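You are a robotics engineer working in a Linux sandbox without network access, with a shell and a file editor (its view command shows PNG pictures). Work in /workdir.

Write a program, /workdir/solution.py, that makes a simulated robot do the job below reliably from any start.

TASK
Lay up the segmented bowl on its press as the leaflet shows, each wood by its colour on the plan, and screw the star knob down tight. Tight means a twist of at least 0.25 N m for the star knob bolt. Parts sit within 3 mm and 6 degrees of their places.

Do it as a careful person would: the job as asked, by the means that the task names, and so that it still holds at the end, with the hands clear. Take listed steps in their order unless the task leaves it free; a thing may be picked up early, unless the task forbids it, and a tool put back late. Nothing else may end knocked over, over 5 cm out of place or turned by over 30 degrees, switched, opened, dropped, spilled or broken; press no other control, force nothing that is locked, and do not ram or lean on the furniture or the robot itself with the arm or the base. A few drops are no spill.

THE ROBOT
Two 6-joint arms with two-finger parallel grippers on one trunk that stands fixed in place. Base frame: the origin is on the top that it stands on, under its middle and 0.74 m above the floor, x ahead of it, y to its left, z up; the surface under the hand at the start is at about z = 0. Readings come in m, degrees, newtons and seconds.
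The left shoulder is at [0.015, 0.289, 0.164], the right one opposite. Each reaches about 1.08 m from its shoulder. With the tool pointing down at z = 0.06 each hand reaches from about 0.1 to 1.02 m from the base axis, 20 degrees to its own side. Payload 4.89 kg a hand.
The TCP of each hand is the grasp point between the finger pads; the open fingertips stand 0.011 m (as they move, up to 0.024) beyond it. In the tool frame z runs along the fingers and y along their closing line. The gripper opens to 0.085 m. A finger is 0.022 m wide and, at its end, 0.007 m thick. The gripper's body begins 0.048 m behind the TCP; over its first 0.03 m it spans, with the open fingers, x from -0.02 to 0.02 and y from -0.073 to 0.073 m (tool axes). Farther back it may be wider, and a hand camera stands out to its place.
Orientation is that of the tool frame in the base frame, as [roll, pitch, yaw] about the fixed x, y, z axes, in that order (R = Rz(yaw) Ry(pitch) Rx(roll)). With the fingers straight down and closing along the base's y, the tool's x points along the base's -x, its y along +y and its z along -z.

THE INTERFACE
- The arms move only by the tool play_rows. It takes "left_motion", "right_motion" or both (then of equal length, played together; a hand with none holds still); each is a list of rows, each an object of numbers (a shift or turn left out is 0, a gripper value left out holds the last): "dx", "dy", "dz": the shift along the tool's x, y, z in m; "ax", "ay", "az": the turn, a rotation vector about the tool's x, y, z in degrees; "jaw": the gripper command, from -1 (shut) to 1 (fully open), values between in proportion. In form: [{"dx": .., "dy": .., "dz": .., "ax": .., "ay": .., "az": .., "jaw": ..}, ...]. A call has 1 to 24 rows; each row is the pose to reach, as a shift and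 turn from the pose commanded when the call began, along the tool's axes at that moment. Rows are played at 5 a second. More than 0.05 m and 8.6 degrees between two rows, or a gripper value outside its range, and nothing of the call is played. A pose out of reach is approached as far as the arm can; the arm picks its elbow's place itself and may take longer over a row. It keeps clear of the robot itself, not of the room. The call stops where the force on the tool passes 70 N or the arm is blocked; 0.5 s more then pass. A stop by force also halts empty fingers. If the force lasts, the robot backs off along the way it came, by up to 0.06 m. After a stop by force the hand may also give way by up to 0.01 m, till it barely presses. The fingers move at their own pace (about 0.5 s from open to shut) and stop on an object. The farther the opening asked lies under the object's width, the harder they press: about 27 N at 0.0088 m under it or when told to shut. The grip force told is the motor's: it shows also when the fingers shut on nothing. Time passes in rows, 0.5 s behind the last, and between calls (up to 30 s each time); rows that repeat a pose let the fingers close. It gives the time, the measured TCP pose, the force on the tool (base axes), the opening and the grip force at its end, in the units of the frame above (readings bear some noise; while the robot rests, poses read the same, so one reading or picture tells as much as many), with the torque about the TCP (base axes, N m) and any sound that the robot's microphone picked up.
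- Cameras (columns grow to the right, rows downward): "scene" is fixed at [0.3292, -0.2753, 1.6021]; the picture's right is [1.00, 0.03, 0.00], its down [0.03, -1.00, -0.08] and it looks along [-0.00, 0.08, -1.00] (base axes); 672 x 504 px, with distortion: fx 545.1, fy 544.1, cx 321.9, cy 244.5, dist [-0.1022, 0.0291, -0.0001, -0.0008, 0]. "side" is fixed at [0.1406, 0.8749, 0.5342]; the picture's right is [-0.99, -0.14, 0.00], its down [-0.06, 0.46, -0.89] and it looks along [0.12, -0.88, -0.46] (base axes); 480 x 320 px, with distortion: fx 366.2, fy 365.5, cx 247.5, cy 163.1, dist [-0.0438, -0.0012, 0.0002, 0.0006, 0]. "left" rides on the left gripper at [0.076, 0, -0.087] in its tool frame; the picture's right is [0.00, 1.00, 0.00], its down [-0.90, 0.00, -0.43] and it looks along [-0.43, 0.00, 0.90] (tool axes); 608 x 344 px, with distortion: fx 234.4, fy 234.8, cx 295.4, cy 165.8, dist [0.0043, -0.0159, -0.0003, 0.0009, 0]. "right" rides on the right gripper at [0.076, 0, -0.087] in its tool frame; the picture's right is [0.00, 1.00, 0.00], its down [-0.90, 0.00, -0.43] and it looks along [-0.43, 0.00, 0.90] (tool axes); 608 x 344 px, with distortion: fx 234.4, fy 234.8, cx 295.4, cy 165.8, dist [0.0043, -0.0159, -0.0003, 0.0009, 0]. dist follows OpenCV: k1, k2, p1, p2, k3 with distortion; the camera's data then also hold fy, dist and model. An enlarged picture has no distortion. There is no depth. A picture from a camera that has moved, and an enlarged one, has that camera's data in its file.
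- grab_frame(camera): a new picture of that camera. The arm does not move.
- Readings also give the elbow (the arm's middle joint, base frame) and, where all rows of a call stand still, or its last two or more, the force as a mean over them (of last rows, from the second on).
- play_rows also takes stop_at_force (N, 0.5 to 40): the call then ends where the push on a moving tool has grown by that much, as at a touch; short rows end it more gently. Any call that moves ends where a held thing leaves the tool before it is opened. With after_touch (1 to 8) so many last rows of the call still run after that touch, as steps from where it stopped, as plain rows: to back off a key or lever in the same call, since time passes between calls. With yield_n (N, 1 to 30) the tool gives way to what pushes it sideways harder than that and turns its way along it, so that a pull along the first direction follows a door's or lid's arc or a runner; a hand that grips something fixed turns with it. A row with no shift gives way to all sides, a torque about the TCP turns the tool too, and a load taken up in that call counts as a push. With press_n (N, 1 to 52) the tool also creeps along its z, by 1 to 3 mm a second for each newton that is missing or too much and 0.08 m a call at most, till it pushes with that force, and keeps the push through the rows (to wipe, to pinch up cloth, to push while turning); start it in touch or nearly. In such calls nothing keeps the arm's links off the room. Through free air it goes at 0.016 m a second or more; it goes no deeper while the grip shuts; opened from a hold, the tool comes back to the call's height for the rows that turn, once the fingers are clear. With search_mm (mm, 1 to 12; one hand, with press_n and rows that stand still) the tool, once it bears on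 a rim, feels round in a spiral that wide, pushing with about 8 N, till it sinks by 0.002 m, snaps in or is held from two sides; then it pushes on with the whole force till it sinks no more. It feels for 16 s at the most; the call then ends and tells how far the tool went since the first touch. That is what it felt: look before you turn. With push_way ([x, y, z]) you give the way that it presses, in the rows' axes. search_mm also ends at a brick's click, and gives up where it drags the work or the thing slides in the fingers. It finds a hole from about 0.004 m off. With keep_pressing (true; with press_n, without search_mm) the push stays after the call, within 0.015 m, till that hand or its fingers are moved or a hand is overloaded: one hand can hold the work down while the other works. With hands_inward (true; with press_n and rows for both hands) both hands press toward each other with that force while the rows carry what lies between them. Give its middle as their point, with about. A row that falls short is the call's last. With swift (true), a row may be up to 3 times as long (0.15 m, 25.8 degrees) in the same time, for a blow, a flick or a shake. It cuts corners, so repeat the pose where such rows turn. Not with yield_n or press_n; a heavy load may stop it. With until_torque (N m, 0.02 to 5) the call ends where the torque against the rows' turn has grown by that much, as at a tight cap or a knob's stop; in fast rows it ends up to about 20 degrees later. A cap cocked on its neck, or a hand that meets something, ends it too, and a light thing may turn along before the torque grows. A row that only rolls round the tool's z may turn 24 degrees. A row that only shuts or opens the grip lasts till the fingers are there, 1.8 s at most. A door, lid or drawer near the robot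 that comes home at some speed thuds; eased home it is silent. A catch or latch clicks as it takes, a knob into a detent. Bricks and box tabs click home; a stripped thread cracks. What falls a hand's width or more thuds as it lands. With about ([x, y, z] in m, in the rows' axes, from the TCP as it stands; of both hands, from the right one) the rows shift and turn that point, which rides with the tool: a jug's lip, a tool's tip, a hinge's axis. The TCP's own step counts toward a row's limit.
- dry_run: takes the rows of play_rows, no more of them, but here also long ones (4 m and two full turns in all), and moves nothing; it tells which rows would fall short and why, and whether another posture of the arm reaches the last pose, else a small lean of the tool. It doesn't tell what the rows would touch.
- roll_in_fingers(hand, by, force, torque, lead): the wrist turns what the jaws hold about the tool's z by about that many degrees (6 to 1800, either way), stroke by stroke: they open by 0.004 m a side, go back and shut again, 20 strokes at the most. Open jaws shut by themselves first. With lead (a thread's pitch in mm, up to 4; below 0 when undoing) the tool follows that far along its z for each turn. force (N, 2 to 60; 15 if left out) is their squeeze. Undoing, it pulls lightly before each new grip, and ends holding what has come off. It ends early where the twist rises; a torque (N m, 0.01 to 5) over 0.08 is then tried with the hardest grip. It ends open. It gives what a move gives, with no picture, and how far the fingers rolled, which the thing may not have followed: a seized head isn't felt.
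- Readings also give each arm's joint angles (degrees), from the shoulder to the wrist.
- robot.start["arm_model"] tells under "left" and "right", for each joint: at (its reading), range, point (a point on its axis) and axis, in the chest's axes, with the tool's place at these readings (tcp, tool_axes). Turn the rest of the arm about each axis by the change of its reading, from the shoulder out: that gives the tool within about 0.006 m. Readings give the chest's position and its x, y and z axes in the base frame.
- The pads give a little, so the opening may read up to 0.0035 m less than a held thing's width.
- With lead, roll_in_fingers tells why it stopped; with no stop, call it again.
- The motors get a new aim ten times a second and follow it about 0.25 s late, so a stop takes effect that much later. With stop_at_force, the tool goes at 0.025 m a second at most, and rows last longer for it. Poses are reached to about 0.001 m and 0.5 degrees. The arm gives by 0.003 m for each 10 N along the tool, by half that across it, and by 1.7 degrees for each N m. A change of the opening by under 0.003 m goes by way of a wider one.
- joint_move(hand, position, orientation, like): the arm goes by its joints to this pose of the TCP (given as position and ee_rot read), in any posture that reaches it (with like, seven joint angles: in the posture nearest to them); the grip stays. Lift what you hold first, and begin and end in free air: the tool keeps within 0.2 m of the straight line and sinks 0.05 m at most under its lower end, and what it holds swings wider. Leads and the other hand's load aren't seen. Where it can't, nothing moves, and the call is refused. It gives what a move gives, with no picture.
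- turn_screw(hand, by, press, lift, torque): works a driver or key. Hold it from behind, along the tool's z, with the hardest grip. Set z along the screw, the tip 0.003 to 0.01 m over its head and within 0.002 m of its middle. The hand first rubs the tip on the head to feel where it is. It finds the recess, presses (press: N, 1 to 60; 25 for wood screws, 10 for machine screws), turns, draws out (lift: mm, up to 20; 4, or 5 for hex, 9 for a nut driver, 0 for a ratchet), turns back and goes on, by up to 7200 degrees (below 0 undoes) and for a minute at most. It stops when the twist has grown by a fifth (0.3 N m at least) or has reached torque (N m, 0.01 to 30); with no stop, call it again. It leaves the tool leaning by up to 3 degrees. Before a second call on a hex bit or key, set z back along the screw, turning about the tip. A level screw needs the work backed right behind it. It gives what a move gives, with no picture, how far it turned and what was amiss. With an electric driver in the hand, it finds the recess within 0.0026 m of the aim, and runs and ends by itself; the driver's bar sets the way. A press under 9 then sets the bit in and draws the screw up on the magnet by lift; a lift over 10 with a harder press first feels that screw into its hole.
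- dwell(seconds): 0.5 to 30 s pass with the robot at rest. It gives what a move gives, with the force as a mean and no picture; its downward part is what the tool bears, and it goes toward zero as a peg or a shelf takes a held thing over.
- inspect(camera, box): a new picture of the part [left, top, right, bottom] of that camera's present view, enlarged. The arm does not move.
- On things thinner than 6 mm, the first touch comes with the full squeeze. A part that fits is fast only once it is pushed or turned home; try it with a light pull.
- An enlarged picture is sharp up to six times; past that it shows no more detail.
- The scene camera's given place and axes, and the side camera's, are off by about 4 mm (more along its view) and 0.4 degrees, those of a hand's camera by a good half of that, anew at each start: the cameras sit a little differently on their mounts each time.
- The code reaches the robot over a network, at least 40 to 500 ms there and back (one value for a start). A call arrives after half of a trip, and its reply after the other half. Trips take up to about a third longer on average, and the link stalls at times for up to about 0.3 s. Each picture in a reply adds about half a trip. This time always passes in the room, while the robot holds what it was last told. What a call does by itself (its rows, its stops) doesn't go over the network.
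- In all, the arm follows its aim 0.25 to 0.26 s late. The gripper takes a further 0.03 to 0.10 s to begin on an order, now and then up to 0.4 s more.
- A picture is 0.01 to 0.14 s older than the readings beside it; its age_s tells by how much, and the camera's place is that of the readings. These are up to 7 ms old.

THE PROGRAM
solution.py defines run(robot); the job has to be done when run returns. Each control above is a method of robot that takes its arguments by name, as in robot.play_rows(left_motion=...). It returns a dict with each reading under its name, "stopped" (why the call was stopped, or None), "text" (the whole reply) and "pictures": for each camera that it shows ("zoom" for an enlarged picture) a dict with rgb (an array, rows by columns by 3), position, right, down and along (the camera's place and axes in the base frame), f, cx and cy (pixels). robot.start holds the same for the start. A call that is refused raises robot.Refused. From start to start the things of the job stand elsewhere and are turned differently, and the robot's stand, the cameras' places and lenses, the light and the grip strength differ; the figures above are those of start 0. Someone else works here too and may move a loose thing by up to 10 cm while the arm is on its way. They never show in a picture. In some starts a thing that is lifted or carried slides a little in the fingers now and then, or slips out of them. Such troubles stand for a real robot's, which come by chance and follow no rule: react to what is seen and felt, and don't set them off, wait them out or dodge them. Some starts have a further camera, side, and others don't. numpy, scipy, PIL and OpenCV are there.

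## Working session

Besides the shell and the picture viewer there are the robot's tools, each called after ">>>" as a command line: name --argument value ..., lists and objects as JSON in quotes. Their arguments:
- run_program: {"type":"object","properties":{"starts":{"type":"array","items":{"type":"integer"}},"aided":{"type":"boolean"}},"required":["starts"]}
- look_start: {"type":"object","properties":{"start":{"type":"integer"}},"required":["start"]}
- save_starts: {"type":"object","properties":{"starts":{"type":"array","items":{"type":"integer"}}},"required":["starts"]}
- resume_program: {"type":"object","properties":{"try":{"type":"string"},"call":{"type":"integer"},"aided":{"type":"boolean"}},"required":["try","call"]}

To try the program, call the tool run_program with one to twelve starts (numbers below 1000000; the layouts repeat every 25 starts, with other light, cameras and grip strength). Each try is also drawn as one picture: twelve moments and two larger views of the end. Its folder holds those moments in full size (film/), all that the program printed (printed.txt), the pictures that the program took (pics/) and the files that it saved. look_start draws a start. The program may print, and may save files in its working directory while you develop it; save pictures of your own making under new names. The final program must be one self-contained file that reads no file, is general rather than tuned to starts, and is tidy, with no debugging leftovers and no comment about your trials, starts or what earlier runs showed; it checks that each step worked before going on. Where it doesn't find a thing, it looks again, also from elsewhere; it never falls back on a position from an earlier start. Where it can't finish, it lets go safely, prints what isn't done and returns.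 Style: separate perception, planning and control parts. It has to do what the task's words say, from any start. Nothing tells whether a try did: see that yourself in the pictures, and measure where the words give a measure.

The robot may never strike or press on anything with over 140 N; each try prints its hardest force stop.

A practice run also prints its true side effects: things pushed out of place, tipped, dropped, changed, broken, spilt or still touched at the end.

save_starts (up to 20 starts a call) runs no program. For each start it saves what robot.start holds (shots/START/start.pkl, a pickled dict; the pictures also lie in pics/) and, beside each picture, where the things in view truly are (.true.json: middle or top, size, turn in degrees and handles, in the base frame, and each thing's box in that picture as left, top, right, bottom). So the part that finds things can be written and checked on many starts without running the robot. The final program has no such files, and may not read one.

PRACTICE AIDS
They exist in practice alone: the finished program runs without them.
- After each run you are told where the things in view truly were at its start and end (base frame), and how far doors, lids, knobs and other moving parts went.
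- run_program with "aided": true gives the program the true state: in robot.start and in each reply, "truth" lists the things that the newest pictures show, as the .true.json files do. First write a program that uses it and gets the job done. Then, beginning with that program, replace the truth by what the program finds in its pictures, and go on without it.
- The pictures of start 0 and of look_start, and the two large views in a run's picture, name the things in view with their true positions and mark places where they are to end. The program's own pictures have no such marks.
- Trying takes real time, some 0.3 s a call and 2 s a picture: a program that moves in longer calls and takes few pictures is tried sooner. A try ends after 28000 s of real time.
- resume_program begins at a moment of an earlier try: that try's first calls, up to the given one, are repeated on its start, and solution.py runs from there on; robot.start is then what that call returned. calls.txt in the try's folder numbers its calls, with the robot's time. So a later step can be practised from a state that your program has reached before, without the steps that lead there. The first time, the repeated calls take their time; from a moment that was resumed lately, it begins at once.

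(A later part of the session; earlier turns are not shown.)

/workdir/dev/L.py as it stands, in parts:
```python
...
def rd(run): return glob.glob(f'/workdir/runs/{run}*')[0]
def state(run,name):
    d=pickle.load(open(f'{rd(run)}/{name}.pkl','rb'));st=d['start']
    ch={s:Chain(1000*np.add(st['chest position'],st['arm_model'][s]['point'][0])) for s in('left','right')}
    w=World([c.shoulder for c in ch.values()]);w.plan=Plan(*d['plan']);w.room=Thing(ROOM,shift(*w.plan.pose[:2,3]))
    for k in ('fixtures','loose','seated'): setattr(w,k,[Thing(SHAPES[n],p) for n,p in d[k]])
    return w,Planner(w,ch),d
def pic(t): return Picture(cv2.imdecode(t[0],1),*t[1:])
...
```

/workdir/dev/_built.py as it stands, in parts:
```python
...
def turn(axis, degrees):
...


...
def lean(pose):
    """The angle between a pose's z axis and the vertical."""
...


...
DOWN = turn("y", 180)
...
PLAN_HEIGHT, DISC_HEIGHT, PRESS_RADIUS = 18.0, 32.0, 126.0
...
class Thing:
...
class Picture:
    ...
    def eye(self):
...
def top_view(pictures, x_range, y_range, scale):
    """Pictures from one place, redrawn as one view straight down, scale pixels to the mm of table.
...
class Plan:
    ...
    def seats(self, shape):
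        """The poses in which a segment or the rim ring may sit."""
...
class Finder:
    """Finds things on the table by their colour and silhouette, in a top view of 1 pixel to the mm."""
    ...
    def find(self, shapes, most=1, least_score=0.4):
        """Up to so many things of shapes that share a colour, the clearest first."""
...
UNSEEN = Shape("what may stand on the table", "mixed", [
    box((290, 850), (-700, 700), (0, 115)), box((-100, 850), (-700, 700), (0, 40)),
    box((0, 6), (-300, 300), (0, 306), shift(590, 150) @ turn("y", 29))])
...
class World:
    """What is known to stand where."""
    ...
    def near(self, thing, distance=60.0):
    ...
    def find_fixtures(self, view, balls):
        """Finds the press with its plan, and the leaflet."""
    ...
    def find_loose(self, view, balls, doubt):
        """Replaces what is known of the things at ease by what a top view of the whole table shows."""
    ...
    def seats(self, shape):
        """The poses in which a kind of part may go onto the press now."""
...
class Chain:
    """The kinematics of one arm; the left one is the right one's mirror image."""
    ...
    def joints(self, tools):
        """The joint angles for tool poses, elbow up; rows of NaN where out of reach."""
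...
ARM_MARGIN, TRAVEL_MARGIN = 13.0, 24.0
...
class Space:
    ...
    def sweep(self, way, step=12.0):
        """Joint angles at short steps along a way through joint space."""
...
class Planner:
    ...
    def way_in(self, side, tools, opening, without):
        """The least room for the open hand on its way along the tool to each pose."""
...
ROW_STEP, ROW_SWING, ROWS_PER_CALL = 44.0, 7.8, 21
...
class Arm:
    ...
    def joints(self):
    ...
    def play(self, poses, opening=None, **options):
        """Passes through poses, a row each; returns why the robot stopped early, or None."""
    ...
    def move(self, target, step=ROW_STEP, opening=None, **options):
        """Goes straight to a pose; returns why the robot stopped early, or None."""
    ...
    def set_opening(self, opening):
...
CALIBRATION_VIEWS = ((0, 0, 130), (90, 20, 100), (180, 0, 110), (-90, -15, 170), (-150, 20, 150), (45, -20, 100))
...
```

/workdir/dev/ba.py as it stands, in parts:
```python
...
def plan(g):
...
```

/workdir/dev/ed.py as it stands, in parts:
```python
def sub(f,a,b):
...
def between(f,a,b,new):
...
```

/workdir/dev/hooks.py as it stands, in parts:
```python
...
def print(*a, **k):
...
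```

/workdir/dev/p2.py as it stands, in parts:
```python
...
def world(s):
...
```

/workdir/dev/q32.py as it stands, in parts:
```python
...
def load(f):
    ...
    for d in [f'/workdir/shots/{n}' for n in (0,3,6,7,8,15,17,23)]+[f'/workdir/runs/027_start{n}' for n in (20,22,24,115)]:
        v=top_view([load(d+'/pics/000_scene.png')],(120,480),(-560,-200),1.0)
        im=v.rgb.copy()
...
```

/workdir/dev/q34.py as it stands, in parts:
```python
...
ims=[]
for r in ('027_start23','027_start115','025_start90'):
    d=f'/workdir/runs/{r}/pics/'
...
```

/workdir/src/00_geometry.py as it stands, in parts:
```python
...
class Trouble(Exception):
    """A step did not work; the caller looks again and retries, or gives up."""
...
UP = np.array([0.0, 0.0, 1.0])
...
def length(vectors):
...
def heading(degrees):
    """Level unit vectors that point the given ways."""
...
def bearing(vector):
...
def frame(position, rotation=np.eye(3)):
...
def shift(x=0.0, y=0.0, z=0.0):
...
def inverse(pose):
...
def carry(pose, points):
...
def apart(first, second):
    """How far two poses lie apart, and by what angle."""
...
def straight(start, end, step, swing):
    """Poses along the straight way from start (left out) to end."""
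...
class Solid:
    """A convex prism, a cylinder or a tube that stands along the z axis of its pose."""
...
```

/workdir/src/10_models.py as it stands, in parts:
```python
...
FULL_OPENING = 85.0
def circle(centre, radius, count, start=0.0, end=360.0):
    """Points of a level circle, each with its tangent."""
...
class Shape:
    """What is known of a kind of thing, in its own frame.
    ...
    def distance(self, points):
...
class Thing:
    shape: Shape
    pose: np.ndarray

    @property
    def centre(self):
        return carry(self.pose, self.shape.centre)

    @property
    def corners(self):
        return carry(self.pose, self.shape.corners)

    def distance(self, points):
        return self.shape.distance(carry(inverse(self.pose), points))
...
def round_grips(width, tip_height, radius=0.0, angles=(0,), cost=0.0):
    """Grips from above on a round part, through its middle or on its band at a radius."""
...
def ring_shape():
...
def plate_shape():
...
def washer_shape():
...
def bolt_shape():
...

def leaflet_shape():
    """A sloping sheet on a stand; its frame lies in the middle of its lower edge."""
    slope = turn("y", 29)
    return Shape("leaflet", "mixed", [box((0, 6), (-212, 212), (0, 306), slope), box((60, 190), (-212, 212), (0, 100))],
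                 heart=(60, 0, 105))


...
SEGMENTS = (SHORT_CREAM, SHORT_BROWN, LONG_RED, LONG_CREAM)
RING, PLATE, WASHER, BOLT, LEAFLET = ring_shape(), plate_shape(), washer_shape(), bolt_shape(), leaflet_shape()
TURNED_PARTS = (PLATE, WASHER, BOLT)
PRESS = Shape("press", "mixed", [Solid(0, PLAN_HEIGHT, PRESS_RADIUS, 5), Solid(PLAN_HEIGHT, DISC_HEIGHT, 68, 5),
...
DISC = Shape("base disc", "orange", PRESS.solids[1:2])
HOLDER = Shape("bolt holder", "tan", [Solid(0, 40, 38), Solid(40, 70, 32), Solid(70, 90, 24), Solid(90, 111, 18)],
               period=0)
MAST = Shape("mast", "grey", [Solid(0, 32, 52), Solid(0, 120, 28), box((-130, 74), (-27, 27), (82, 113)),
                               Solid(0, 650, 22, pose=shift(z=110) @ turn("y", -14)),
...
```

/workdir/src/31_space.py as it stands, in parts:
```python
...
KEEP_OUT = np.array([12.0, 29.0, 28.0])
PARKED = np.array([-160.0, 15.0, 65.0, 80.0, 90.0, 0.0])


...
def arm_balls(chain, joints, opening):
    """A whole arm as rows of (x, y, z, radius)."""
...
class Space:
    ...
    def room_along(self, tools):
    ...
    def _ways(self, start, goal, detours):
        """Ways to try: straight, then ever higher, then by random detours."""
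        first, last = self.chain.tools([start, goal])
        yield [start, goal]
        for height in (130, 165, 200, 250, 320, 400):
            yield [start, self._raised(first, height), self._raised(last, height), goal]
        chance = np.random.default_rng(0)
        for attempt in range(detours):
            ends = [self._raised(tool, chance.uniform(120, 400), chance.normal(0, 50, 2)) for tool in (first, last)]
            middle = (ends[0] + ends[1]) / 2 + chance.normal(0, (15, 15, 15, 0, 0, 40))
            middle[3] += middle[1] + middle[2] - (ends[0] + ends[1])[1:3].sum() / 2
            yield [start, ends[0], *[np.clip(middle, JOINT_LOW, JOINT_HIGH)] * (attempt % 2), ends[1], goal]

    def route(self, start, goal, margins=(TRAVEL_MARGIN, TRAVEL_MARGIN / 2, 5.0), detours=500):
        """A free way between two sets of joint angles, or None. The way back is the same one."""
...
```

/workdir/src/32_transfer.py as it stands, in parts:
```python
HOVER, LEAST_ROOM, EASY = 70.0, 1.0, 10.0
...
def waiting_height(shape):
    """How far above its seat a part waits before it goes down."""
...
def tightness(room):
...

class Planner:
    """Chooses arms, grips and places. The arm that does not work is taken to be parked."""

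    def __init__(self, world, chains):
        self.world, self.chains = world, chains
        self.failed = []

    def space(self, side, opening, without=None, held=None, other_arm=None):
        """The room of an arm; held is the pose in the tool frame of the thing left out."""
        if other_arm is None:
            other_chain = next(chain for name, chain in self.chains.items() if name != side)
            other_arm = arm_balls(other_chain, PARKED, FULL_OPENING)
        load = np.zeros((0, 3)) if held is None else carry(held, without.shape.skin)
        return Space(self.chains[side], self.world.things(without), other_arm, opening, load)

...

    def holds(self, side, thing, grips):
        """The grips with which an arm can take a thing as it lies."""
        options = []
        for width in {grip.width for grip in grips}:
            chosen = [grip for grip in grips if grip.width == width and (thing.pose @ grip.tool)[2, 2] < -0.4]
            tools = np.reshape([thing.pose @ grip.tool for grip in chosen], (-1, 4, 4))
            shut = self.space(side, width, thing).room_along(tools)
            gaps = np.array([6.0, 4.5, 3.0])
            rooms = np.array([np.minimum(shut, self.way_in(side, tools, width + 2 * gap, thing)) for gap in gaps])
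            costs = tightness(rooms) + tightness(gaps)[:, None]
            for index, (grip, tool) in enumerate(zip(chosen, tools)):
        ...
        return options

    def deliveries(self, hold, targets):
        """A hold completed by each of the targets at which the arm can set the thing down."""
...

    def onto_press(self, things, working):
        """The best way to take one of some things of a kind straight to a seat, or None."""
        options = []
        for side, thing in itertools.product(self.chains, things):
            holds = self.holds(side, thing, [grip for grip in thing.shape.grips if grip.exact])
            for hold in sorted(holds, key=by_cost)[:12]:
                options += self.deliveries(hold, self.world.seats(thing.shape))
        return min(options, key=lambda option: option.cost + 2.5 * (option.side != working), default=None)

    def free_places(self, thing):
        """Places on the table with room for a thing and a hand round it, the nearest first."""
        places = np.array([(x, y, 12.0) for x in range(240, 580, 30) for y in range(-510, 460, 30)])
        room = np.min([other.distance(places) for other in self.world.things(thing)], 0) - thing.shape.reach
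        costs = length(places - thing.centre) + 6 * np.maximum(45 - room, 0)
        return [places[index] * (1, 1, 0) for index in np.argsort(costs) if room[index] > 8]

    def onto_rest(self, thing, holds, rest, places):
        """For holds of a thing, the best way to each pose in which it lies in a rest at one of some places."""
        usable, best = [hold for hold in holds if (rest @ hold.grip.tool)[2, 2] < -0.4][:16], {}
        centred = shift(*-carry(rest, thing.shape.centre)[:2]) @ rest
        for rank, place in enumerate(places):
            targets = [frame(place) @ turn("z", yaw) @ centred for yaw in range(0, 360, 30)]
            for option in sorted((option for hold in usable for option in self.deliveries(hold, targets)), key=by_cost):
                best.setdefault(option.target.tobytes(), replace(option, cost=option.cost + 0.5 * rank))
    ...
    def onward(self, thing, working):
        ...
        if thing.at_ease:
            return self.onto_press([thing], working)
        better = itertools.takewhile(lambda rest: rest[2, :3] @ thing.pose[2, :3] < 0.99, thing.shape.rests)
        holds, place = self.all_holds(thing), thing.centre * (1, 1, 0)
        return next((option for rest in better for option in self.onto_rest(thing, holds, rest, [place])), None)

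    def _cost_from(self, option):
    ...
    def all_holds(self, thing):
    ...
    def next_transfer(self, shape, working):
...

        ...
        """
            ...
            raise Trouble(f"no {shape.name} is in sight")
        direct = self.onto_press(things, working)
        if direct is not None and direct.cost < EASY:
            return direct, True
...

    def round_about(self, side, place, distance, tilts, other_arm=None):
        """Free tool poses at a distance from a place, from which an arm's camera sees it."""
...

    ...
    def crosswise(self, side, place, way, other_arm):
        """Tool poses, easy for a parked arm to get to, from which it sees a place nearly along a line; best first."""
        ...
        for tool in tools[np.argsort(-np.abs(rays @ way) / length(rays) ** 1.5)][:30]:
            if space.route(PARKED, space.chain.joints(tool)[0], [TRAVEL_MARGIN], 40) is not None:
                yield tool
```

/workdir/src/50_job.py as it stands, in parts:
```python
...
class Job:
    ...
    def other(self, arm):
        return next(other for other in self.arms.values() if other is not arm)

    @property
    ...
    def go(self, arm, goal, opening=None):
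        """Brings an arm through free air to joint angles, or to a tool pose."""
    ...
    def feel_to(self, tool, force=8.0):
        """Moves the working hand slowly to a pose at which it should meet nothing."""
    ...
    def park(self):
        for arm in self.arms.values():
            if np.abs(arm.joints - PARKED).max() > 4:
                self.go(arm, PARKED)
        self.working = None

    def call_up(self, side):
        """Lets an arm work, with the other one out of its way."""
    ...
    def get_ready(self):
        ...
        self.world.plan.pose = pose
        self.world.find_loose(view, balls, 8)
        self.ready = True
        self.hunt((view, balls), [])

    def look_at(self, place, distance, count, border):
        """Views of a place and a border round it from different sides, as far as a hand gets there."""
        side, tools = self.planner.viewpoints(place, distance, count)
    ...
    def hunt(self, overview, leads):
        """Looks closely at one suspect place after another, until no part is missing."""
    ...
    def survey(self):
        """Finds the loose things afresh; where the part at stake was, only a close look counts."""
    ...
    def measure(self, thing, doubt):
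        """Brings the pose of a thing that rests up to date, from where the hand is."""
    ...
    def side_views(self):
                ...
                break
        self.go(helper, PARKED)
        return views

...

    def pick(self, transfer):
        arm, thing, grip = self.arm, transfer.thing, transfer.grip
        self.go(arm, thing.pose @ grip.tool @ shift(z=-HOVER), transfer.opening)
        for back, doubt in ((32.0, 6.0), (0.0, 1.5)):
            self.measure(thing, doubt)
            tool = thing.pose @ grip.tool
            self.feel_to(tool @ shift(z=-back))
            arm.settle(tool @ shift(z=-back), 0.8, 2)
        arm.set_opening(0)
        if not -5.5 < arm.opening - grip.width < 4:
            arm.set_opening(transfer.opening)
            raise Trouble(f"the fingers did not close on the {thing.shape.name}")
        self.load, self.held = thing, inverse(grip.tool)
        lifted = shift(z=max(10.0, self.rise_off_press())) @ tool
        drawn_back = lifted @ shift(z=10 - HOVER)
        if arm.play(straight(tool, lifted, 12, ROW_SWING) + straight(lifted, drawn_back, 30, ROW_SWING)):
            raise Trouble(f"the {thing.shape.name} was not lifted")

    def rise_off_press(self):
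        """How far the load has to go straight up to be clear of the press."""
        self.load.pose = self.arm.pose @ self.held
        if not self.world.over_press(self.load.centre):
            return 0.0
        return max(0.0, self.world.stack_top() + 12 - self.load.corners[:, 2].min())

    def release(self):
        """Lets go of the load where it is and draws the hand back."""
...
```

View /workdir/dev/a.png

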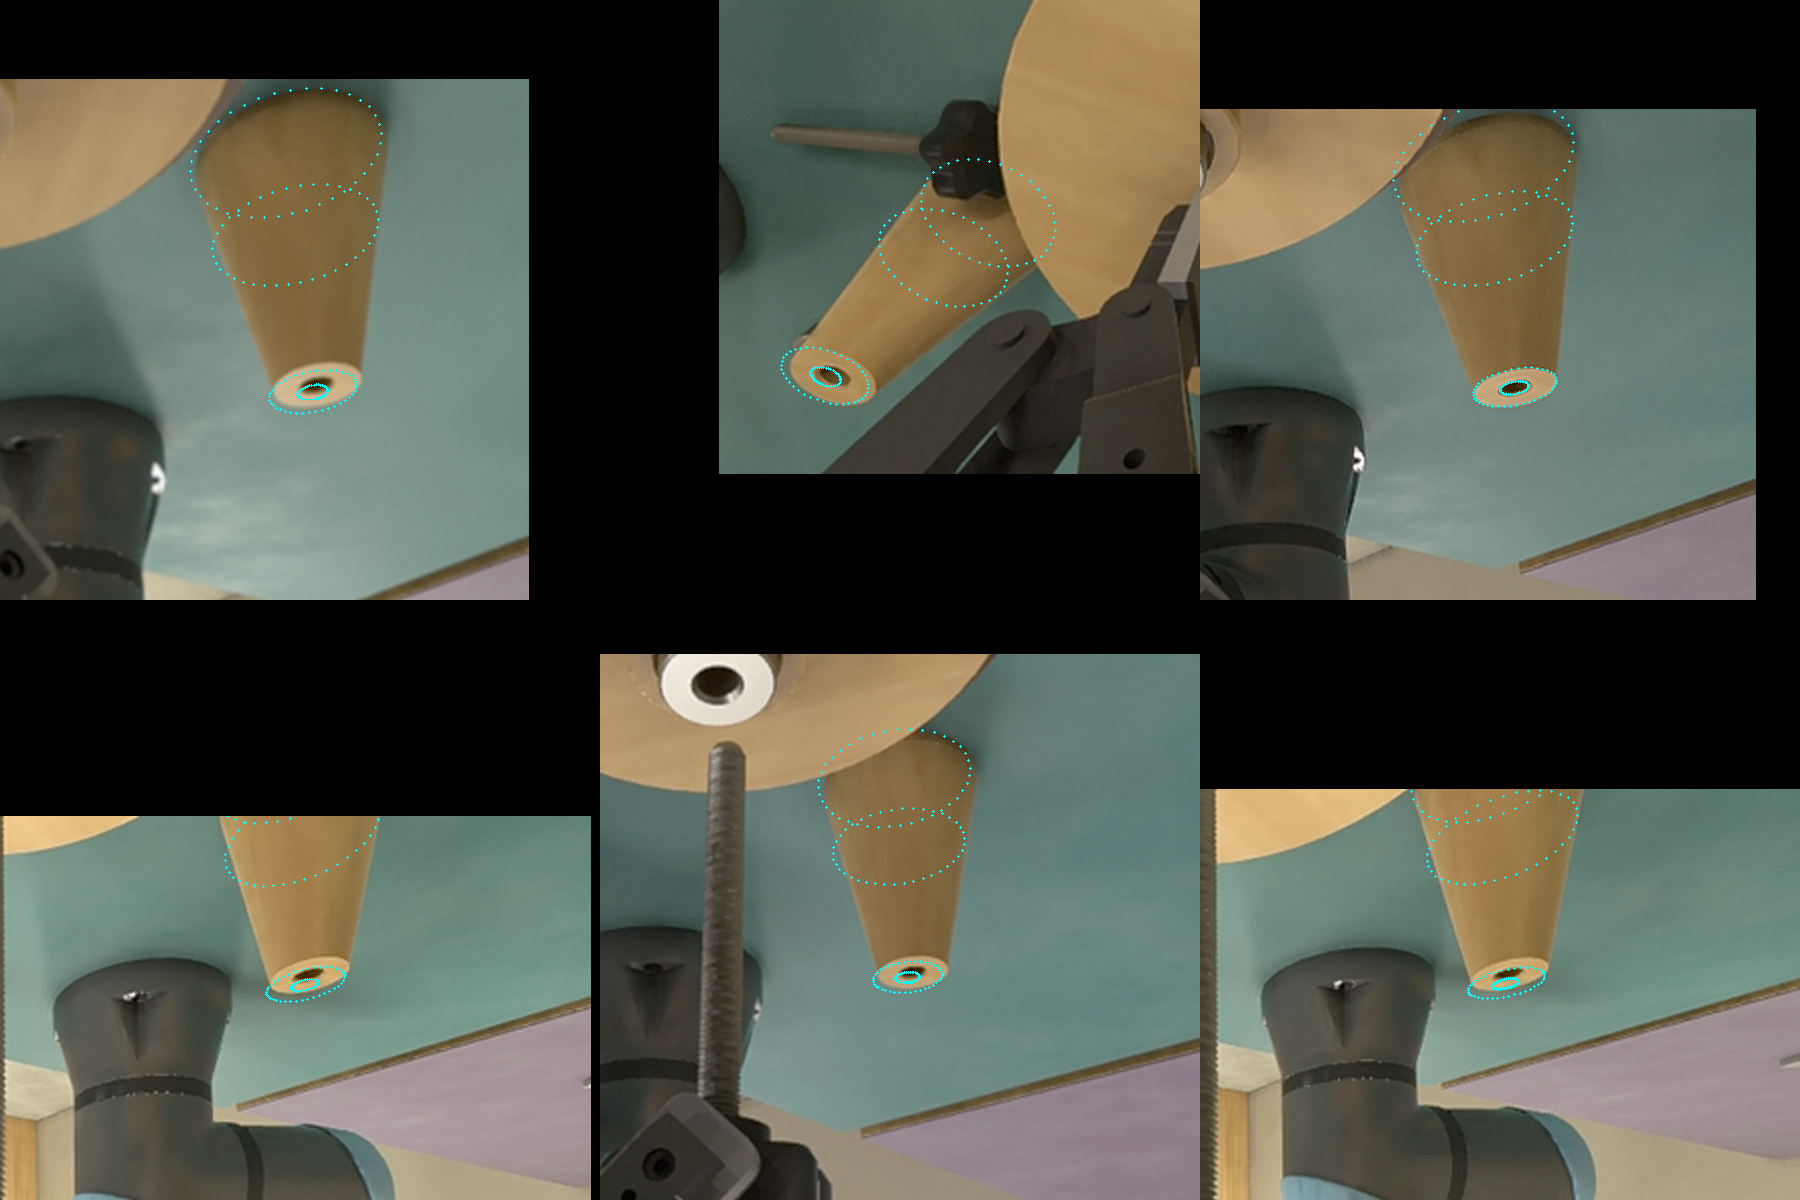

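```bash
cd /workdir/dev; cat ed.py; cat build.py; cat S.py; cat > e.py <<'E'
from ed import *
# ---- models
sub('10_models.py', '''def leaflet_shape():''', '''def holder_shape():
    """A cone with a hole in its top; it is taken by the neck."""
    top = 109.0
    solids = [Solid(0, 40, 38), Solid(40, 70, 32), Solid(70, 90, 24), Solid(90, top - 3, 18), Solid(0, top, 16)]
    edges = [circle((0, 0, top), 16, 48), circle((0, 0, top), 5.5, 20)]
    grips = round_grips(38, top - 16) + round_grips(38, top - 13, angles=(-30, -15, 15, 30), cost=0.5)
    return Shape("bolt holder", "tan", solids, np.vstack(edges), grips=grips, period=0, least_support=0.55)


def leaflet_shape():''')
sub('10_models.py', '''RING, PLATE, WASHER, BOLT, LEAFLET = ring_shape(), plate_shape(), washer_shape(), bolt_shape(), leaflet_shape()
''', '''RING, PLATE, WASHER, BOLT = ring_shape(), plate_shape(), washer_shape(), bolt_shape()
HOLDER, LEAFLET = holder_shape(), leaflet_shape()
''')
sub('10_models.py', '''HOLDER = Shape("bolt holder", "tan", [Solid(0, 40, 38), Solid(40, 70, 32), Solid(70, 90, 24), Solid(90, 111, 18)],
               period=0)
''', '')
# ---- space
sub('31_space.py', '''PARKED = np.array([-160.0, 15.0, 65.0, 80.0, 90.0, 0.0])
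''', '''# Parked, an arm hides nothing, but on the way there its shoulder swings low over the table.
PARKED = np.array([-160.0, 15.0, 65.0, 80.0, 90.0, 0.0])
DRAWN_BACK = np.array([120.0, -45.0, 120.0, 75.0, 90.0, 0.0])
# how far from an arm's base the bolt holder has to stand to be clear of that swing
SHOULDER_SWEEP = 225.0
''')
# ---- planner
sub('32_transfer.py', '''        self.failed = []

''', '''        self.parking, self.failed = DRAWN_BACK, []

    def other(self, side):
        return next(name for name in self.chains if name != side)

''')
sub('32_transfer.py', '''            other_chain = next(chain for name, chain in self.chains.items() if name != side)
            other_arm = arm_balls(other_chain, PARKED, FULL_OPENING)
''', '''            other_arm = arm_balls(self.chains[self.other(side)], self.parking, FULL_OPENING)
''')
sub('32_transfer.py', '''    def holds(self, side, thing, grips):''', '''    def way_out(self, hold, rise):
        """The hand's poses as it lifts a thing: up and back the way it came, unless either would catch on something."""
        tool, outward = hold.thing.pose @ hold.grip.tool, heading(bearing(hold.thing.centre - self.world.plan.pose[:3, 3]))
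        lifted, drawn_out = shift(z=rise) @ tool, frame(40 * outward + 8 * UP) @ tool
        corners = ((lifted, lifted @ shift(z=10 - HOVER)), (lifted, shift(z=HOVER - 10) @ lifted),
                   (drawn_out, shift(z=rise + HOVER - 18) @ drawn_out))
        space = self.space(hold.side, hold.grip.width, hold.thing, inverse(hold.grip.tool))

        def cost(corner, end):
            poses = straight(tool, corner, 8, ROW_SWING) + straight(corner, end, 8, ROW_SWING)
            return tightness(space.room_along(np.array(poses))).sum()

        corner, end = corners[np.argmin([cost(*pair) + 3 * rank for rank, pair in enumerate(corners)])]
        return straight(tool, corner, 12, ROW_SWING) + straight(corner, end, 30, ROW_SWING)

    def holds(self, side, thing, grips):''')
between('32_transfer.py', '    def onto_press(self', '    def free_places', '''    def onto_press(self, things, working):
        """The ways to take one of some things of a kind straight to a seat, best first."""
        options = []
        for side, thing in itertools.product(self.chains, things):
            holds = self.holds(side, thing, [grip for grip in thing.shape.grips if grip.exact])
            for hold in sorted(holds, key=by_cost)[:12]:
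                options += self.deliveries(hold, self.world.seats(thing.shape))
        return sorted(options, key=lambda option: option.cost + 2.5 * (option.side != working))

    def watched(self, options):
        """The first of some ways to seat the bolt at which the other hand can see it from the side."""
        different = {}
        for option in options:
            different.setdefault((option.side, round(bearing((option.target @ option.grip.tool)[:3, 1]) / 45)), option)
        for option in different.values():
            pose, chain = shift(z=waiting_height(BOLT)) @ option.target, self.chains[option.side]
            tool = pose @ option.grip.tool
            arm = arm_balls(chain, chain.joints(tool)[0], option.grip.width)
            if next(self.crosswise(self.other(option.side), carry(pose, BOLT.centre), tool[:3, 1], arm), None) is not None:
                return option
        return first(options)

''')
sub('32_transfer.py', '''            return self.onto_press([thing], working)
''', '''            return first(self.onto_press([thing], working))
''')
sub('32_transfer.py', '''        return next((option for rest in better for option in self.onto_rest(thing, holds, rest, [place])), None)
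''', '''        return first(option for rest in better for option in self.onto_rest(thing, holds, rest, [place]))
''')
sub('32_transfer.py', '''        direct = self.onto_press(things, working)
''', '''        direct = (self.watched if shape is BOLT else first)(self.onto_press(things, working))
''')
sub('32_transfer.py', "            if next(self.crosswise(self.other(option.side), carry(pose, BOLT.centre), tool[:3, 1], arm), None) is not None:", "            if first(self.crosswise(self.other(option.side), carry(pose, BOLT.centre), tool[:3, 1], arm)) is not None:")
sub('32_transfer.py', '''class Planner:''', '''def first(options):
    return next(iter(options), None)


class Planner:''')
sub('32_transfer.py', "space.route(PARKED,", "space.route(self.parking,")
sub('32_transfer.py', '''    def round_about(self''', '''    def in_sweep(self, pose, margin=0.0):
        """Whether a shoulder could strike the bolt holder at a pose."""
        return any(length(pose[:2, 3] - chain.shoulder[:2]) < SHOULDER_SWEEP + margin for chain in self.chains.values())

    def out_of_sweep(self, holder):
        """The best way to shift the bolt holder a little, so that the shoulders pass it; or None."""
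        others, costs = self.world.near(holder), {}
        targets = [frame(step * heading(way)) @ holder.pose for step in (16, 24, 32, 40) for way in range(0, 360, 15)]
        targets = [target for target in targets if not self.in_sweep(target, 6)]
        options = [option for hold in self.all_holds(holder)[:12] for option in self.deliveries(hold, targets)]

        def cost(option):
            room = min((other.distance(carry(option.target, HOLDER.skin)).min() for other in others), default=40.0)
            return option.cost + tightness(room) + 0.1 * apart(option.target, holder.pose)[0]

        return min(options, key=cost, default=None)

    def round_about(self''')
sub('32_transfer.py', "others, costs = self.world.near(holder), {}", "others = self.world.near(holder)")
# ---- job
sub('50_job.py', '''        return next(other for other in self.arms.values() if other is not arm)
''', '''        return self.arms[self.planner.other(arm.side)]
''')
sub('50_job.py', '''            if np.abs(arm.joints - PARKED).max() > 4:
                self.go(arm, PARKED)
''', '''            if np.abs(arm.joints - self.planner.parking).max() > 4:
                self.go(arm, self.planner.parking)
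''')
sub('50_job.py', "self.go(helper, PARKED)", "self.go(helper, self.planner.parking)")
sub('50_job.py', '''        self.world.find_loose(view, balls, 8)
        self.ready = True
        self.hunt((view, balls), [])
''', '''        self.world.find_loose(view, balls, 8)
        if all(self.make_way(thing) for thing in self.world.loose if thing.shape is HOLDER):
            self.planner.parking = PARKED
        self.ready = True
        self.survey()
''')
sub('50_job.py', '''    def pick(self, transfer):
''', '''    def grasp(self, transfer):
''')
between('50_job.py', "        self.load, self.held = thing, inverse(grip.tool)", "    def rise_off_press", '''
    def pick(self, transfer):
        self.grasp(transfer)
        self.load, self.held = transfer.thing, inverse(transfer.grip.tool)
        pose, rise = self.load.pose, max(10.0, self.rise_off_press())
        if self.arm.play(self.planner.way_out(transfer, rise)):
            raise Trouble(f"the {self.load.shape.name} was not lifted")

    def make_way(self, holder):
        """Shifts the bolt holder just out of the shoulders' sweep, if it stands in it; returns whether it is clear."""
        transfer = self.planner.out_of_sweep(holder) if self.planner.in_sweep(holder.pose) else None
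        if transfer is not None:
            self.call_up(transfer.side)
            self.grasp(transfer)
            tool = transfer.target @ transfer.grip.tool
            self.feel_to(shift(z=3) @ self.arm.pose)
            self.feel_to(shift(z=3) @ tool)
            self.arm.move(shift(z=-2) @ tool, stop_at_force=4)
            self.arm.set_opening(transfer.opening)
            self.arm.move(self.arm.pose @ shift(z=-HOVER))
            holder.pose = transfer.target
            self.measure(holder, 3.0)
            print("shifted: bolt holder, out of the arm's way")
        return not self.planner.in_sweep(holder.pose)

''')
sub('50_job.py', '''        pose, rise = self.load.pose, max(10.0, self.rise_off_press())
        if self.arm.play(self.planner.way_out(transfer, rise)):
''', '''        if self.arm.play(self.planner.way_out(transfer, max(10.0, self.rise_off_press()))):
''')
E
python e.py; sed -n 1,95p ../src/00_geometry.py; grep -n "first" ../src/*.py | grep -v '"""' | head -50
```

```text
def sub(f,a,b):
    f='/workdir/src/'+f
    s=open(f).read(); assert s.count(a)==1,(f,a,s.count(a)); open(f,'w').write(s.replace(a,b))
def between(f,a,b,new):
    f='/workdir/src/'+f
    s=open(f).read(); assert s.count(a)==1,(f,a,s.count(a)); i=s.index(a); j=len(s) if b is None else s.index(b,i)
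    open(f,'w').write(s[:i]+new+s[j:])
import glob,sys
def source(extra=None,upto='99'):
    s=''.join(open(f).read() for f in sorted(glob.glob('/workdir/src/[0-9]*.py')) if f.split('/')[-1][:2]<=upto)
    if not extra and __name__=='__main__': s=''.join(l for l in s.splitlines(True) if '#DEV' not in l)
    for e in (extra or []): s+='\n\n'+open(e).read()
    return s
if __name__=='__main__':
    open('/workdir/solution.py','w').write(source(sys.argv[1:]))
import build
open('/workdir/dev/_built.py','w').write(build.source())
from _built import *
import pickle,json,time,glob
from sheet import sheet
np.set_printoptions(suppress=True,precision=2,linewidth=170)
"""Lay up the segmented bowl on its press and screw the star knob down tight.

The order is the leaflet's: short cream, short brown, long red and long cream segments, each
at a field of its colour on the plan, then rim ring, pressure plate, washer and bolt.

The file has six parts: geometry, models, perception, planning, control and the job.
Lengths are in millimetres, angles in degrees and poses are 4 x 4 matrices; only the class
Link speaks to the robot, in the robot's units.
"""

import contextlib
import itertools
import math
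from dataclasses import dataclass, field, replace
from functools import cached_property

import cv2
import numpy as np
from scipy.optimize import least_squares
from scipy.spatial.transform import Rotation


class Trouble(Exception):
    """A step did not work; the caller looks again and retries, or gives up."""


# ======================================================================================
# Geometry
# ======================================================================================

UP = np.array([0.0, 0.0, 1.0])


def unit(vectors):
    vectors = np.asarray(vectors, float)
    return vectors / np.maximum(np.linalg.norm(vectors, axis=-1, keepdims=True), 1e-12)


def length(vectors):
    return np.linalg.norm(vectors, axis=-1)


def first_item(items):
    return items[0]


def heading(degrees):
    """Level unit vectors that point the given ways."""
    angle = np.radians(degrees)
    return np.stack([np.cos(angle), np.sin(angle), np.zeros_like(angle)], -1)


def bearing(vector):
    return math.degrees(math.atan2(vector[1], vector[0]))


def frame(position, rotation=np.eye(3)):
    pose = np.eye(4)
    pose[:3, :3], pose[:3, 3] = rotation, position
    return pose


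def shift(x=0.0, y=0.0, z=0.0):
    return frame((x, y, z))


def turn(axis, degrees):
    cos, sin = math.cos(math.radians(degrees)), math.sin(math.radians(degrees))
    i, j = {"x": (1, 2), "y": (2, 0), "z": (0, 1)}[axis]
    pose = np.eye(4)
    pose[i, i], pose[i, j], pose[j, i], pose[j, j] = cos, -sin, sin, cos
    return pose


def flat(x, y, z=0.0, yaw=0.0):
    return shift(x, y, z) @ turn("z", yaw)


def inverse(pose):
    return frame(-pose[:3, :3].T @ pose[:3, 3], pose[:3, :3].T)


def carry(pose, points):
    return np.asarray(points, float) @ pose[:3, :3].T + pose[:3, 3]


def to_twist(pose):
    """A pose as six numbers: its shift and its rotation vector."""
    return np.r_[pose[:3, 3], np.degrees(Rotation.from_matrix(pose[:3, :3]).as_rotvec())]


def from_twist(twist):
    return frame(twist[:3], cv2.Rodrigues(np.radians(np.asarray(twist[3:], float)))[0])


../src/00_geometry.py:43:def first_item(items):
../src/00_geometry.py:96:def apart(first, second):
../src/00_geometry.py:98:    cos = (np.sum(first[:3, :3] * second[:3, :3]) - 1) / 2
../src/00_geometry.py:99:    return length(first[:3, 3] - second[:3, 3]), math.degrees(math.acos(np.clip(cos, -1, 1)))
../src/10_models.py:72:    most useful first; in that one it looks the same again after a turn by period. A reversible thing is
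../src/10_models.py:168:    for first, second in zip(outline, outline[1:] + outline[:1]):
../src/10_models.py:169:        edges += [line((*first, z), (*second, z)) for z in (0, top)] + [line((*first, 0), (*first, top))]
../src/21_edges.py:160:        first = {SHORT_CREAM: 0.0, SHORT_BROWN: 45.0, LONG_CREAM: -self.red_at}.get(shape, self.red_at)
../src/21_edges.py:163:        return [self.pose @ turn("z", first + 90 * k - 90) @ place for k in range(4)]
../src/22_finder.py:132:        _, place, yaw, _ = max((self._slide(shape, evidence, place, yaw, reach) for yaw in yaws), key=first_item)
../src/22_finder.py:134:                                 key=first_item)
../src/22_finder.py:145:            score, thing = max((self._match(shape, pixel) for shape in shapes), key=first_item)
../src/22_finder.py:150:        for score, thing in sorted(found, key=first_item, reverse=True):
../src/31_space.py:114:        first, last = self.chain.tools([start, goal])
../src/31_space.py:117:            yield [start, self._raised(first, height), self._raised(last, height), goal]
../src/31_space.py:120:            ends = [self._raised(tool, chance.uniform(120, 400), chance.normal(0, 50, 2)) for tool in (first, last)]
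../src/32_transfer.py:34:def first(options):
../src/32_transfer.py:129:            if first(self.crosswise(self.other(option.side), carry(pose, BOLT.centre), tool[:3, 1], arm)) is not None:
../src/32_transfer.py:131:        return first(options)
../src/32_transfer.py:162:            return first(self.onto_press([thing], working))
../src/32_transfer.py:165:        return first(option for rest in better for option in self.onto_rest(thing, holds, rest, [place]))
../src/32_transfer.py:202:        A part that lies astray on the press is first taken off it.
../src/32_transfer.py:211:        direct = (self.watched if shape is BOLT else first)(self.onto_press(things, working))
../src/40_control.py:89:        for first in range(0, len(poses), ROWS_PER_CALL):
../src/40_control.py:90:            part = poses[first:first + ROWS_PER_CALL]
../src/40_control.py:95:            if first + ROWS_PER_CALL < len(poses) and (distance > 6 or angle > 3):
../src/50_job.py:9:# how far above its seat each part first engages; the bolt's thread keeps it above its own
```

```bash
cd /workdir/dev; sed -i 's/\bfirst(options)/first_of(options)/; s/if first(self/if first_of(self/; s/return first(/return first_of(/; s/else first)/else first_of)/' ../src/32_transfer.py; grep -n "first_of" ../src/*.py
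sed -i 's/    return w,Planner(w,ch),d/    P=Planner(w,ch);P.parking=PARKED\n    return w,P,d/' L.py
cat > p6.py <<'E'
# offline: phase 1 (drawn back, calibrate, shift holder, park)
from q32 import *
import sys,os
def world_from(run):
    if glob.glob(rd(run)+'/state0*'):
        w,P,v=state(run,sorted(glob.glob(rd(run)+'/state0*'))[0][-13:-4]);return w,P
    d=rd(run)+'/pics/';fs=sorted(f for f in os.listdir(d) if f.endswith('zoom.png'))
    ch={s:Chain(np.array([60,y,164.])) for s,y in(('left',420),('right',-420))}
    B=np.vstack([arm_balls(c,PARKED,85) for c in ch.values()])
    v=top_view([load(d+f) for f in fs[:9]],(-110,860),(-810,710),1.0);w=World([c.shoulder for c in ch.values()]);w.find_fixtures(v,B);w.find_loose(v,B,18)
    return w,Planner(w,ch)
if __name__=='__main__':
  for s in sys.argv[1:]:
    w,P=world_from(s);P.parking=DRAWN_BACK;n=int(s.split('start')[1])%25;out=[];t0=time.time()
    Q={'left':np.array([18.9,10.1,86.4,96.4,90,18.9]),'right':np.array([-13,-9.2,102.5,93.3,90,-13])}
    def go(sd,goal,opening=85,name=''):
        ch=P.chains[sd];j=goal if goal.ndim==1 else ch.joints(goal)[0];o=P.other(sd)
        t=time.time();sp=P.space(sd,opening,None,None,arm_balls(P.chains[o],Q[o],85));r=sp.route(Q[sd],j)
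        if r is None: out.append(f'NOROUTE({sd} {name})')
        else:
            J=sp.sweep(r);ah=425*np.sin(np.radians(J[:,1]))+392*np.sin(np.radians(J[:,1]+J[:,2]))+100*np.cos(np.radians(J[:,1]+J[:,2]-J[:,3]))
            if name!='cal' or len(r)>2: out.append(f'{name}:{len(r)}/{sp.room(J).min():.0f}/a{ah.min():.0f}/p{J[:,0].min():.0f}'+(f' slow{time.time()-t:.0f}' if time.time()-t>1.5 else ''))
        Q[sd]=j
    keep=w.fixtures,w.loose;w.fixtures,w.loose=[Thing(UNSEEN,np.eye(4))],[]
    for sd in Q: go(sd,DRAWN_BACK,name='db')
    w.fixtures,w.loose=keep
    h=[t for t in w.loose if t.shape is HOLDER][0]
    if n in (15,23): h.pose=shift(*{15:(230,-323),23:(246,-349)}[n])
    middle=w.plan.pose[:3,3]+PLAN_HEIGHT*UP
    for sd in ('right','left'):
        tools=np.array([frame(middle)@turn("z",yaw)@turn("y",tilt)@DOWN@shift(z=-d) for yaw,tilt,d in CALIBRATION_VIEWS])
        tools=tools[P.space(sd,85).room_along(tools)>TRAVEL_MARGIN];out.append(f'[{len(tools)}]')
        for t in tools[np.argsort(P.chains[sd].joints(tools)[:,5])]: go(sd,t,name='cal')
        if sd=='right' or P.in_sweep(h.pose): go(sd,DRAWN_BACK,name='back')
    if P.in_sweep(h.pose):
        t=time.time();tr=P.out_of_sweep(h);tool=h.pose@tr.grip.tool
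        print('holder',tr.side,round(tr.cost,1),tr.gap,tr.target[:2,3]-h.pose[:2,3],length(tr.target[:2,3]-(60,-420)),'lean',lean(tool@DOWN),P.chains[tr.side].joints(tool),tool[:3,1],round(time.time()-t,1))
        go(tr.side,tool@shift(z=-HOVER),name='hover');h.pose=tr.target
    for sd in Q: go(sd,PARKED,name='park')
    print(s,round(time.time()-t0),' '.join(out),flush=True)
E
OMP_NUM_THREADS=1 python p6.py 025_start90 027_start23 025_start75 025_start77 025_start82 025_start86 025_start84
```

```text
../src/32_transfer.py:34:def first_of(options):
../src/32_transfer.py:129:            if first_of(self.crosswise(self.other(option.side), carry(pose, BOLT.centre), tool[:3, 1], arm)) is not None:
../src/32_transfer.py:131:        return first_of(options)
../src/32_transfer.py:162:            return first_of(self.onto_press([thing], working))
../src/32_transfer.py:165:        return first_of(option for rest in better for option in self.onto_rest(thing, holds, rest, [place]))
../src/32_transfer.py:211:        direct = (self.watched if shape is BOLT else first_of)(self.onto_press(things, working))Traceback (most recent call last):
  File "/workdir/dev/p6.py", line 36, in <module>
    t=time.time();tr=P.out_of_sweep(h);tool=h.pose@tr.grip.tool
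                                                   ^^^^^^^
AttributeError: 'NoneType' object has no attribute 'grip'
```

```bash
cd /workdir/dev; cat > q41.py <<'E'
from p6 import *
w,P=world_from('025_start90');P.parking=DRAWN_BACK
h=[t for t in w.loose if t.shape is HOLDER][0];h.pose=shift(230,-323)
print(len(P.all_holds(h)))
for sd in P.chains:
    T=np.array([h.pose@g.tool for g in HOLDER.grips]);J=P.chains[sd].joints(T)
    r=P.space(sd,38,h).room_along(T);r2=P.way_in(sd,T,50,h)
    print(sd,np.isfinite(J[:,0]).sum(),np.sort(r)[-10:],np.sort(r2)[-10:])
for o in P.all_holds(h)[:14]: print(o.side,round(o.cost,1),round(lean(h.pose@o.grip.tool@DOWN)),P.chains[o.side].joints(h.pose@o.grip.tool))
E
OMP_NUM_THREADS=1 python q41.py
```

```text
137
left 106 [40. 40. 40. 40. 40. 40. 40. 40. 40. 40.] [40. 40. 40. 40. 40. 40. 40. 40. 40. 40.]
right 78 [40. 40. 40. 40. 40. 40. 40. 40. 40. 40.] [40. 40. 40. 40. 40. 40. 40. 40. 40. 40.]
left 1.4 0 [[  67.     41.11   67.74  108.85   90.   -113.  ]]
left 1.4 0 [[ 67.    41.11  67.74 108.85  90.   -98.  ]]
left 1.4 0 [[ 67.    41.11  67.74 108.85  90.   -83.  ]]
left 1.4 0 [[ 67.    41.11  67.74 108.85  90.   -68.  ]]
left 1.4 0 [[ 67.    41.11  67.74 108.85  90.   -53.  ]]
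left 1.4 0 [[ 67.    41.11  67.74 108.85  90.   142.  ]]
left 1.4 0 [[ 67.    41.11  67.74 108.85  90.   -38.  ]]
left 1.4 0 [[ 67.    41.11  67.74 108.85  90.   157.  ]]
left 1.4 0 [[ 67.    41.11  67.74 108.85  90.   -23.  ]]
left 1.4 0 [[ 67.    41.11  67.74 108.85  90.    -8.  ]]
left 1.4 0 [[ 67.    41.11  67.74 108.85  90.     7.  ]]
left 1.4 0 [[  67.     41.11   67.74  108.85   90.   -158.  ]]
left 1.4 0 [[ 67.    41.11  67.74 108.85  90.    22.  ]]
left 1.4 0 [[  67.     41.11   67.74  108.85   90.   -143.  ]]
```

```bash
cd /workdir/dev; cat >> q41.py <<'E'
targets = [frame(step * heading(way)) @ h.pose for step in (16, 24, 32, 40) for way in range(0, 360, 15)]
targets = [t for t in targets if not P.in_sweep(t, 6)];print(len(targets))
o=P.all_holds(h)[0];T=np.array(targets)@o.grip.tool
print(P.way_in(o.side,T,46,h),P.space(o.side,38,h,inverse(o.grip.tool)).room_along(shift(z=45)@T),len(P.deliveries(o,targets)))
print(P.out_of_sweep(h) is None,[t.shape.name for t in w.loose])
E
OMP_NUM_THREADS=1 python q41.py | tail -5; cat /workdir/runs/025_start90/log.txt | head -12
```

```text
left 1.4 0 [[ 67.    41.11  67.74 108.85  90.    22.  ]]
left 1.4 0 [[  67.     41.11   67.74  108.85   90.   -143.  ]]
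5
[40. 40. 40. 40. 40.] [-2.33 -6.02 -5.73 -5.73 -6.13] 0
True ['pressure plate', 'rim ring', 'bolt holder', 'short brown segment', 'short brown segment', 'short brown segment', 'short brown segment', 'long red segment', 'long red segment', 'long red segment', 'long red segment', 'long cream segment', 'long cream segment', 'long cream segment', 'long cream segment', 'short cream segment', 'short cream segment', 'short cream segment', 'short cream segment', 'star knob bolt', 'washer']
   plan 1 [ 373.75 -155.82    0.      0.      0.      0.08] -22.5 cam [0. 0. 0. 0. 0. 0.] 0.87
   survey 15 missing [] low []
   plan 6 [ 379.98 -150.06    0.      0.      0.      0.04] -22.5 cam [0. 0. 0. 0. 0. 0.] 0.56
   plan 6 [ 379.99 -149.89    0.75    0.      0.     -0.05] -22.5 cam [ 0.1   0.78 -3.25  0.17 -0.14  0.13] 0.99
   plan 6 [ 379.78 -150.27    0.      0.      0.     -0.03] -22.5 cam [0. 0. 0. 0. 0. 0.] 0.21
   plan 6 [ 379.89 -150.08    0.43    0.      0.     -0.06] -22.5 cam [-0.06 -1.96  3.48 -0.04 -0.03  0.12] 0.99
   plan 1 [ 380.07 -150.03    0.      0.      0.     -0.06] -22.5 cam [0. 0. 0. 0. 0. 0.] 0.91
   survey 47 missing [] low []
-- transfer_next after call 47 t=115.8 real=156 cpu=30
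== short cream segment left True [209.98 -73.72   0.  ] 6.0 3.4 0 28
   fit1 call50 short cream segment sup 1.00  moved [ 0.56  1.16  1.06 -0.06  0.05 -0.36] at [208.69 -73.67   1.06]
   fit2 call54 short cream segment sup 0.99  moved [-0.13 -0.02  0.06  0.07 -0.07 -0.01] at [208.76 -73.78   1.11]
```

```bash
cd /workdir/dev; cat > e.py <<'E'
from ed import *
sub('31_space.py', "SHOULDER_SWEEP = 225.0", "SHOULDER_SWEEP = 222.0")
between('32_transfer.py', "    def out_of_sweep(", "    def round_about", '''    def out_of_sweep(self, holder):
        """The best way to shift the bolt holder by a little, so that the shoulders pass it; or None."""
        others, options = self.world.near(holder), []
        targets = [frame(step * heading(way)) @ holder.pose for step in range(12, 41, 4) for way in range(0, 360, 10)]
        targets = np.reshape([target for target in targets if not self.in_sweep(target, 6)], (-1, 4, 4))
        rooms = [min([8.0] + [other.distance(carry(target, HOLDER.skin)).min() for other in others]) for target in targets]
        costs = 0.1 * length(targets[:, :3, 3] - holder.pose[:3, 3]) - 0.3 * np.array(rooms)
        for hold in self.all_holds(holder)[:12]:
            free = self.way_in(hold.side, targets @ hold.grip.tool, hold.opening, holder) > LEAST_ROOM
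            options += [replace(hold, cost=hold.cost + cost, target=target)
                        for target, cost in zip(targets[free], costs[free])]
        return min(options, key=by_cost, default=None)

''')
E
python e.py; cat > q42.py <<'E'
from q32 import *
for d in ['/workdir/shots/15','/workdir/shots/23']+[rd(r) for r in ('025_start90','027_start115','027_start23')]+glob.glob('/workdir/runs/*start40'):
    p=load(d+'/pics/000_scene.png');v=top_view([p],(-110,860),(-810,710),1.0)
    w=World([np.array([60,420,0.]),np.array([60,-420,0.])]);B=np.array([[0,0,-500,1.]])
    f=Finder(v,B,w.robot,18,np.array([(170,-420),(330,-250)]));f.colours=f.colours
    r=f.find([HOLDER],least_score=.2);print(d,[(t.pose[:2,3],round(length(t.pose[:2,3]-(60,-420)))) for t in r])
E
OMP_NUM_THREADS=1 python q42.py; OMP_NUM_THREADS=1 python p6.py 025_start90 027_start23 025_start75 025_start77 025_start82 025_start86 025_start84
```

```text
/workdir/shots/15 [(array([ 229.59, -322.84]), 195)]
/workdir/shots/23 [(array([ 245.9 , -349.83]), 199)]
/workdir/runs/025_start90 [(array([ 231.45, -327.47]), 195)]
/workdir/runs/027_start115 [(array([ 244.38, -324.33]), 208)]
/workdir/runs/027_start23 [(array([ 245.9 , -349.83]), 199)]
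/workdir/runs/021_start40 [(array([ 231.8 , -317.53]), 200)]
holder left 5.7 6.0 [20.   34.64] 231.14791180836406 lean 0.0 [[  67.     41.11   67.74  108.85   90.   -113.  ]] [ 0. -1.  0.] 0.7
025_start90 5 db:5/38/a34/p17 db:2/40/a178/p-13 [6] back:2/35/a178/p17 [6] cal:5/27/a34/p33 back:5/39/a34/p29 hover:5/36/a139/p55 slow2 park:5/40/a440/p-165 park:2/39/a178/p-160
holder left 2.2 6.0 [31.51  5.56] 230.59316731242458 lean 0.0 [[  66.65   45.31   60.27  105.58   90.   -113.35]] [ 0. -1.  0.] 0.8
027_start23 5 db:5/38/a34/p17 db:2/40/a178/p-13 [6] back:2/31/a178/p16 [6] cal:5/26/a34/p32 back:5/39/a34/p28 hover:5/40/a121/p59 slow2 park:5/40/a450/p-165 park:2/39/a178/p-160
025_start75 2 db:5/37/a34/p17 db:2/40/a178/p-13 [6] back:2/35/a178/p17 [6] cal:5/27/a34/p33 park:4/40/a539/p-160 park:2/39/a178/p-160
025_start77 2 db:5/38/a34/p17 db:2/40/a178/p-13 [5] cal:4/32/a178/p33 back:4/25/a178/p39 [6] cal:5/37/a34/p29 park:4/25/a457/p-160 park:2/39/a178/p-160
025_start82 2 db:5/38/a34/p17 db:2/40/a178/p-13 [5] back:4/38/a178/p38 [6] cal:5/34/a34/p33 park:4/40/a466/p-160 park:2/39/a178/p-160
025_start86 2 db:5/38/a34/p17 db:2/40/a178/p-13 [6] cal:4/40/a178/p42 back:5/40/a99/p49 [6] cal:4/32/a178/p33 park:4/40/a385/p-160 park:2/39/a178/p-160
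025_start84 2 db:5/38/a34/p17 db:2/40/a178/p-13 [5] cal:4/32/a178/p33 back:4/25/a178/p39 [6] cal:5/37/a34/p29 park:4/25/a457/p-160 park:2/39/a178/p-160
```

```bash
cd /workdir/dev; cat > e.py <<'E'
from ed import *
sub('31_space.py', '''        """Ways to try: straight, then ever higher, then by random detours."""''', '''        """Ways to try: straight, then ever higher, then with a swing of its own, then by random detours."""''')
sub('31_space.py', '''        chance = np.random.default_rng(0)
''', '''        yield [start, np.r_[start[0], goal[1:]], goal]
        chance = np.random.default_rng(0)
''')
sub('32_transfer.py', '''        rooms = [min([8.0] + [other.distance(carry(target, HOLDER.skin)).min() for other in others]) for target in targets]
''', '''        rooms = [min([8.0] + [Thing(HOLDER, target).room_to(other) for other in others]) for target in targets]
''')
sub('10_models.py', '''    @property
    def at_ease(self):''', '''    def room_to(self, other):
        return min(one.distance(carry(two.pose, two.shape.skin)).min() for one, two in ((self, other), (other, self)))

    @property
    def at_ease(self):''')
E
python e.py; OMP_NUM_THREADS=1 python p6.py 025_start90 027_start23 025_start75 025_start77 025_start82 025_start86 025_start84 025_start79 025_start80
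```

```text
holder left 8.8 6.0 [40.  0.] 231.32012450281968 lean 0.0 [[  67.     41.11   67.74  108.85   90.   -113.  ]] [ 0. -1.  0.] 0.9
025_start90 3 db:3/40/a178/p19 db:2/40/a178/p-13 [6] back:2/35/a178/p17 [6] cal:3/40/a178/p49 back:3/40/a178/p41 hover:3/40/a178/p67 park:5/40/a440/p-165 park:2/39/a178/p-160
holder left 2.2 6.0 [31.51  5.56] 230.59316731242458 lean 0.0 [[  66.65   45.31   60.27  105.58   90.   -113.35]] [ 0. -1.  0.] 1.2
027_start23 3 db:3/40/a178/p19 db:2/40/a178/p-13 [6] back:2/31/a178/p16 [6] cal:3/40/a178/p48 back:3/40/a178/p40 hover:3/40/a178/p67 park:5/40/a450/p-165 park:2/39/a178/p-160
025_start75 1 db:3/40/a178/p19 db:2/40/a178/p-13 [6] back:2/35/a178/p17 [6] cal:3/40/a178/p49 park:4/40/a539/p-160 park:2/39/a178/p-160
025_start77 2 db:3/40/a178/p19 db:2/40/a178/p-13 [5] cal:4/32/a178/p33 back:3/40/a178/p43 [6] cal:3/40/a178/p42 park:4/25/a457/p-160 park:2/39/a178/p-160
025_start82 1 db:3/40/a178/p19 db:2/40/a178/p-13 [5] back:3/40/a178/p42 [6] cal:3/40/a178/p49 park:4/40/a466/p-160 park:2/39/a178/p-160
025_start86 2 db:3/40/a178/p19 db:2/40/a178/p-13 [6] cal:3/40/a178/p46 back:3/40/a178/p49 [6] cal:4/32/a178/p33 park:4/40/a385/p-160 park:2/39/a178/p-160
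025_start84 2 db:3/40/a178/p19 db:2/40/a178/p-13 [5] cal:4/32/a178/p33 back:3/40/a178/p43 [6] cal:3/40/a178/p42 park:4/25/a457/p-160 park:2/39/a178/p-160
025_start79 2 db:3/40/a178/p19 db:2/40/a178/p-13 [5] cal:4/33/a178/p33 back:3/40/a178/p43 [6] cal:3/40/a178/p42 park:4/25/a457/p-160 park:2/39/a178/p-160
025_start80 2 db:3/40/a178/p19 db:2/40/a178/p-13 [5] cal:4/32/a178/p33 back:3/40/a178/p43 [6] cal:3/40/a178/p42 park:4/25/a457/p-160 park:2/39/a178/p-160
```

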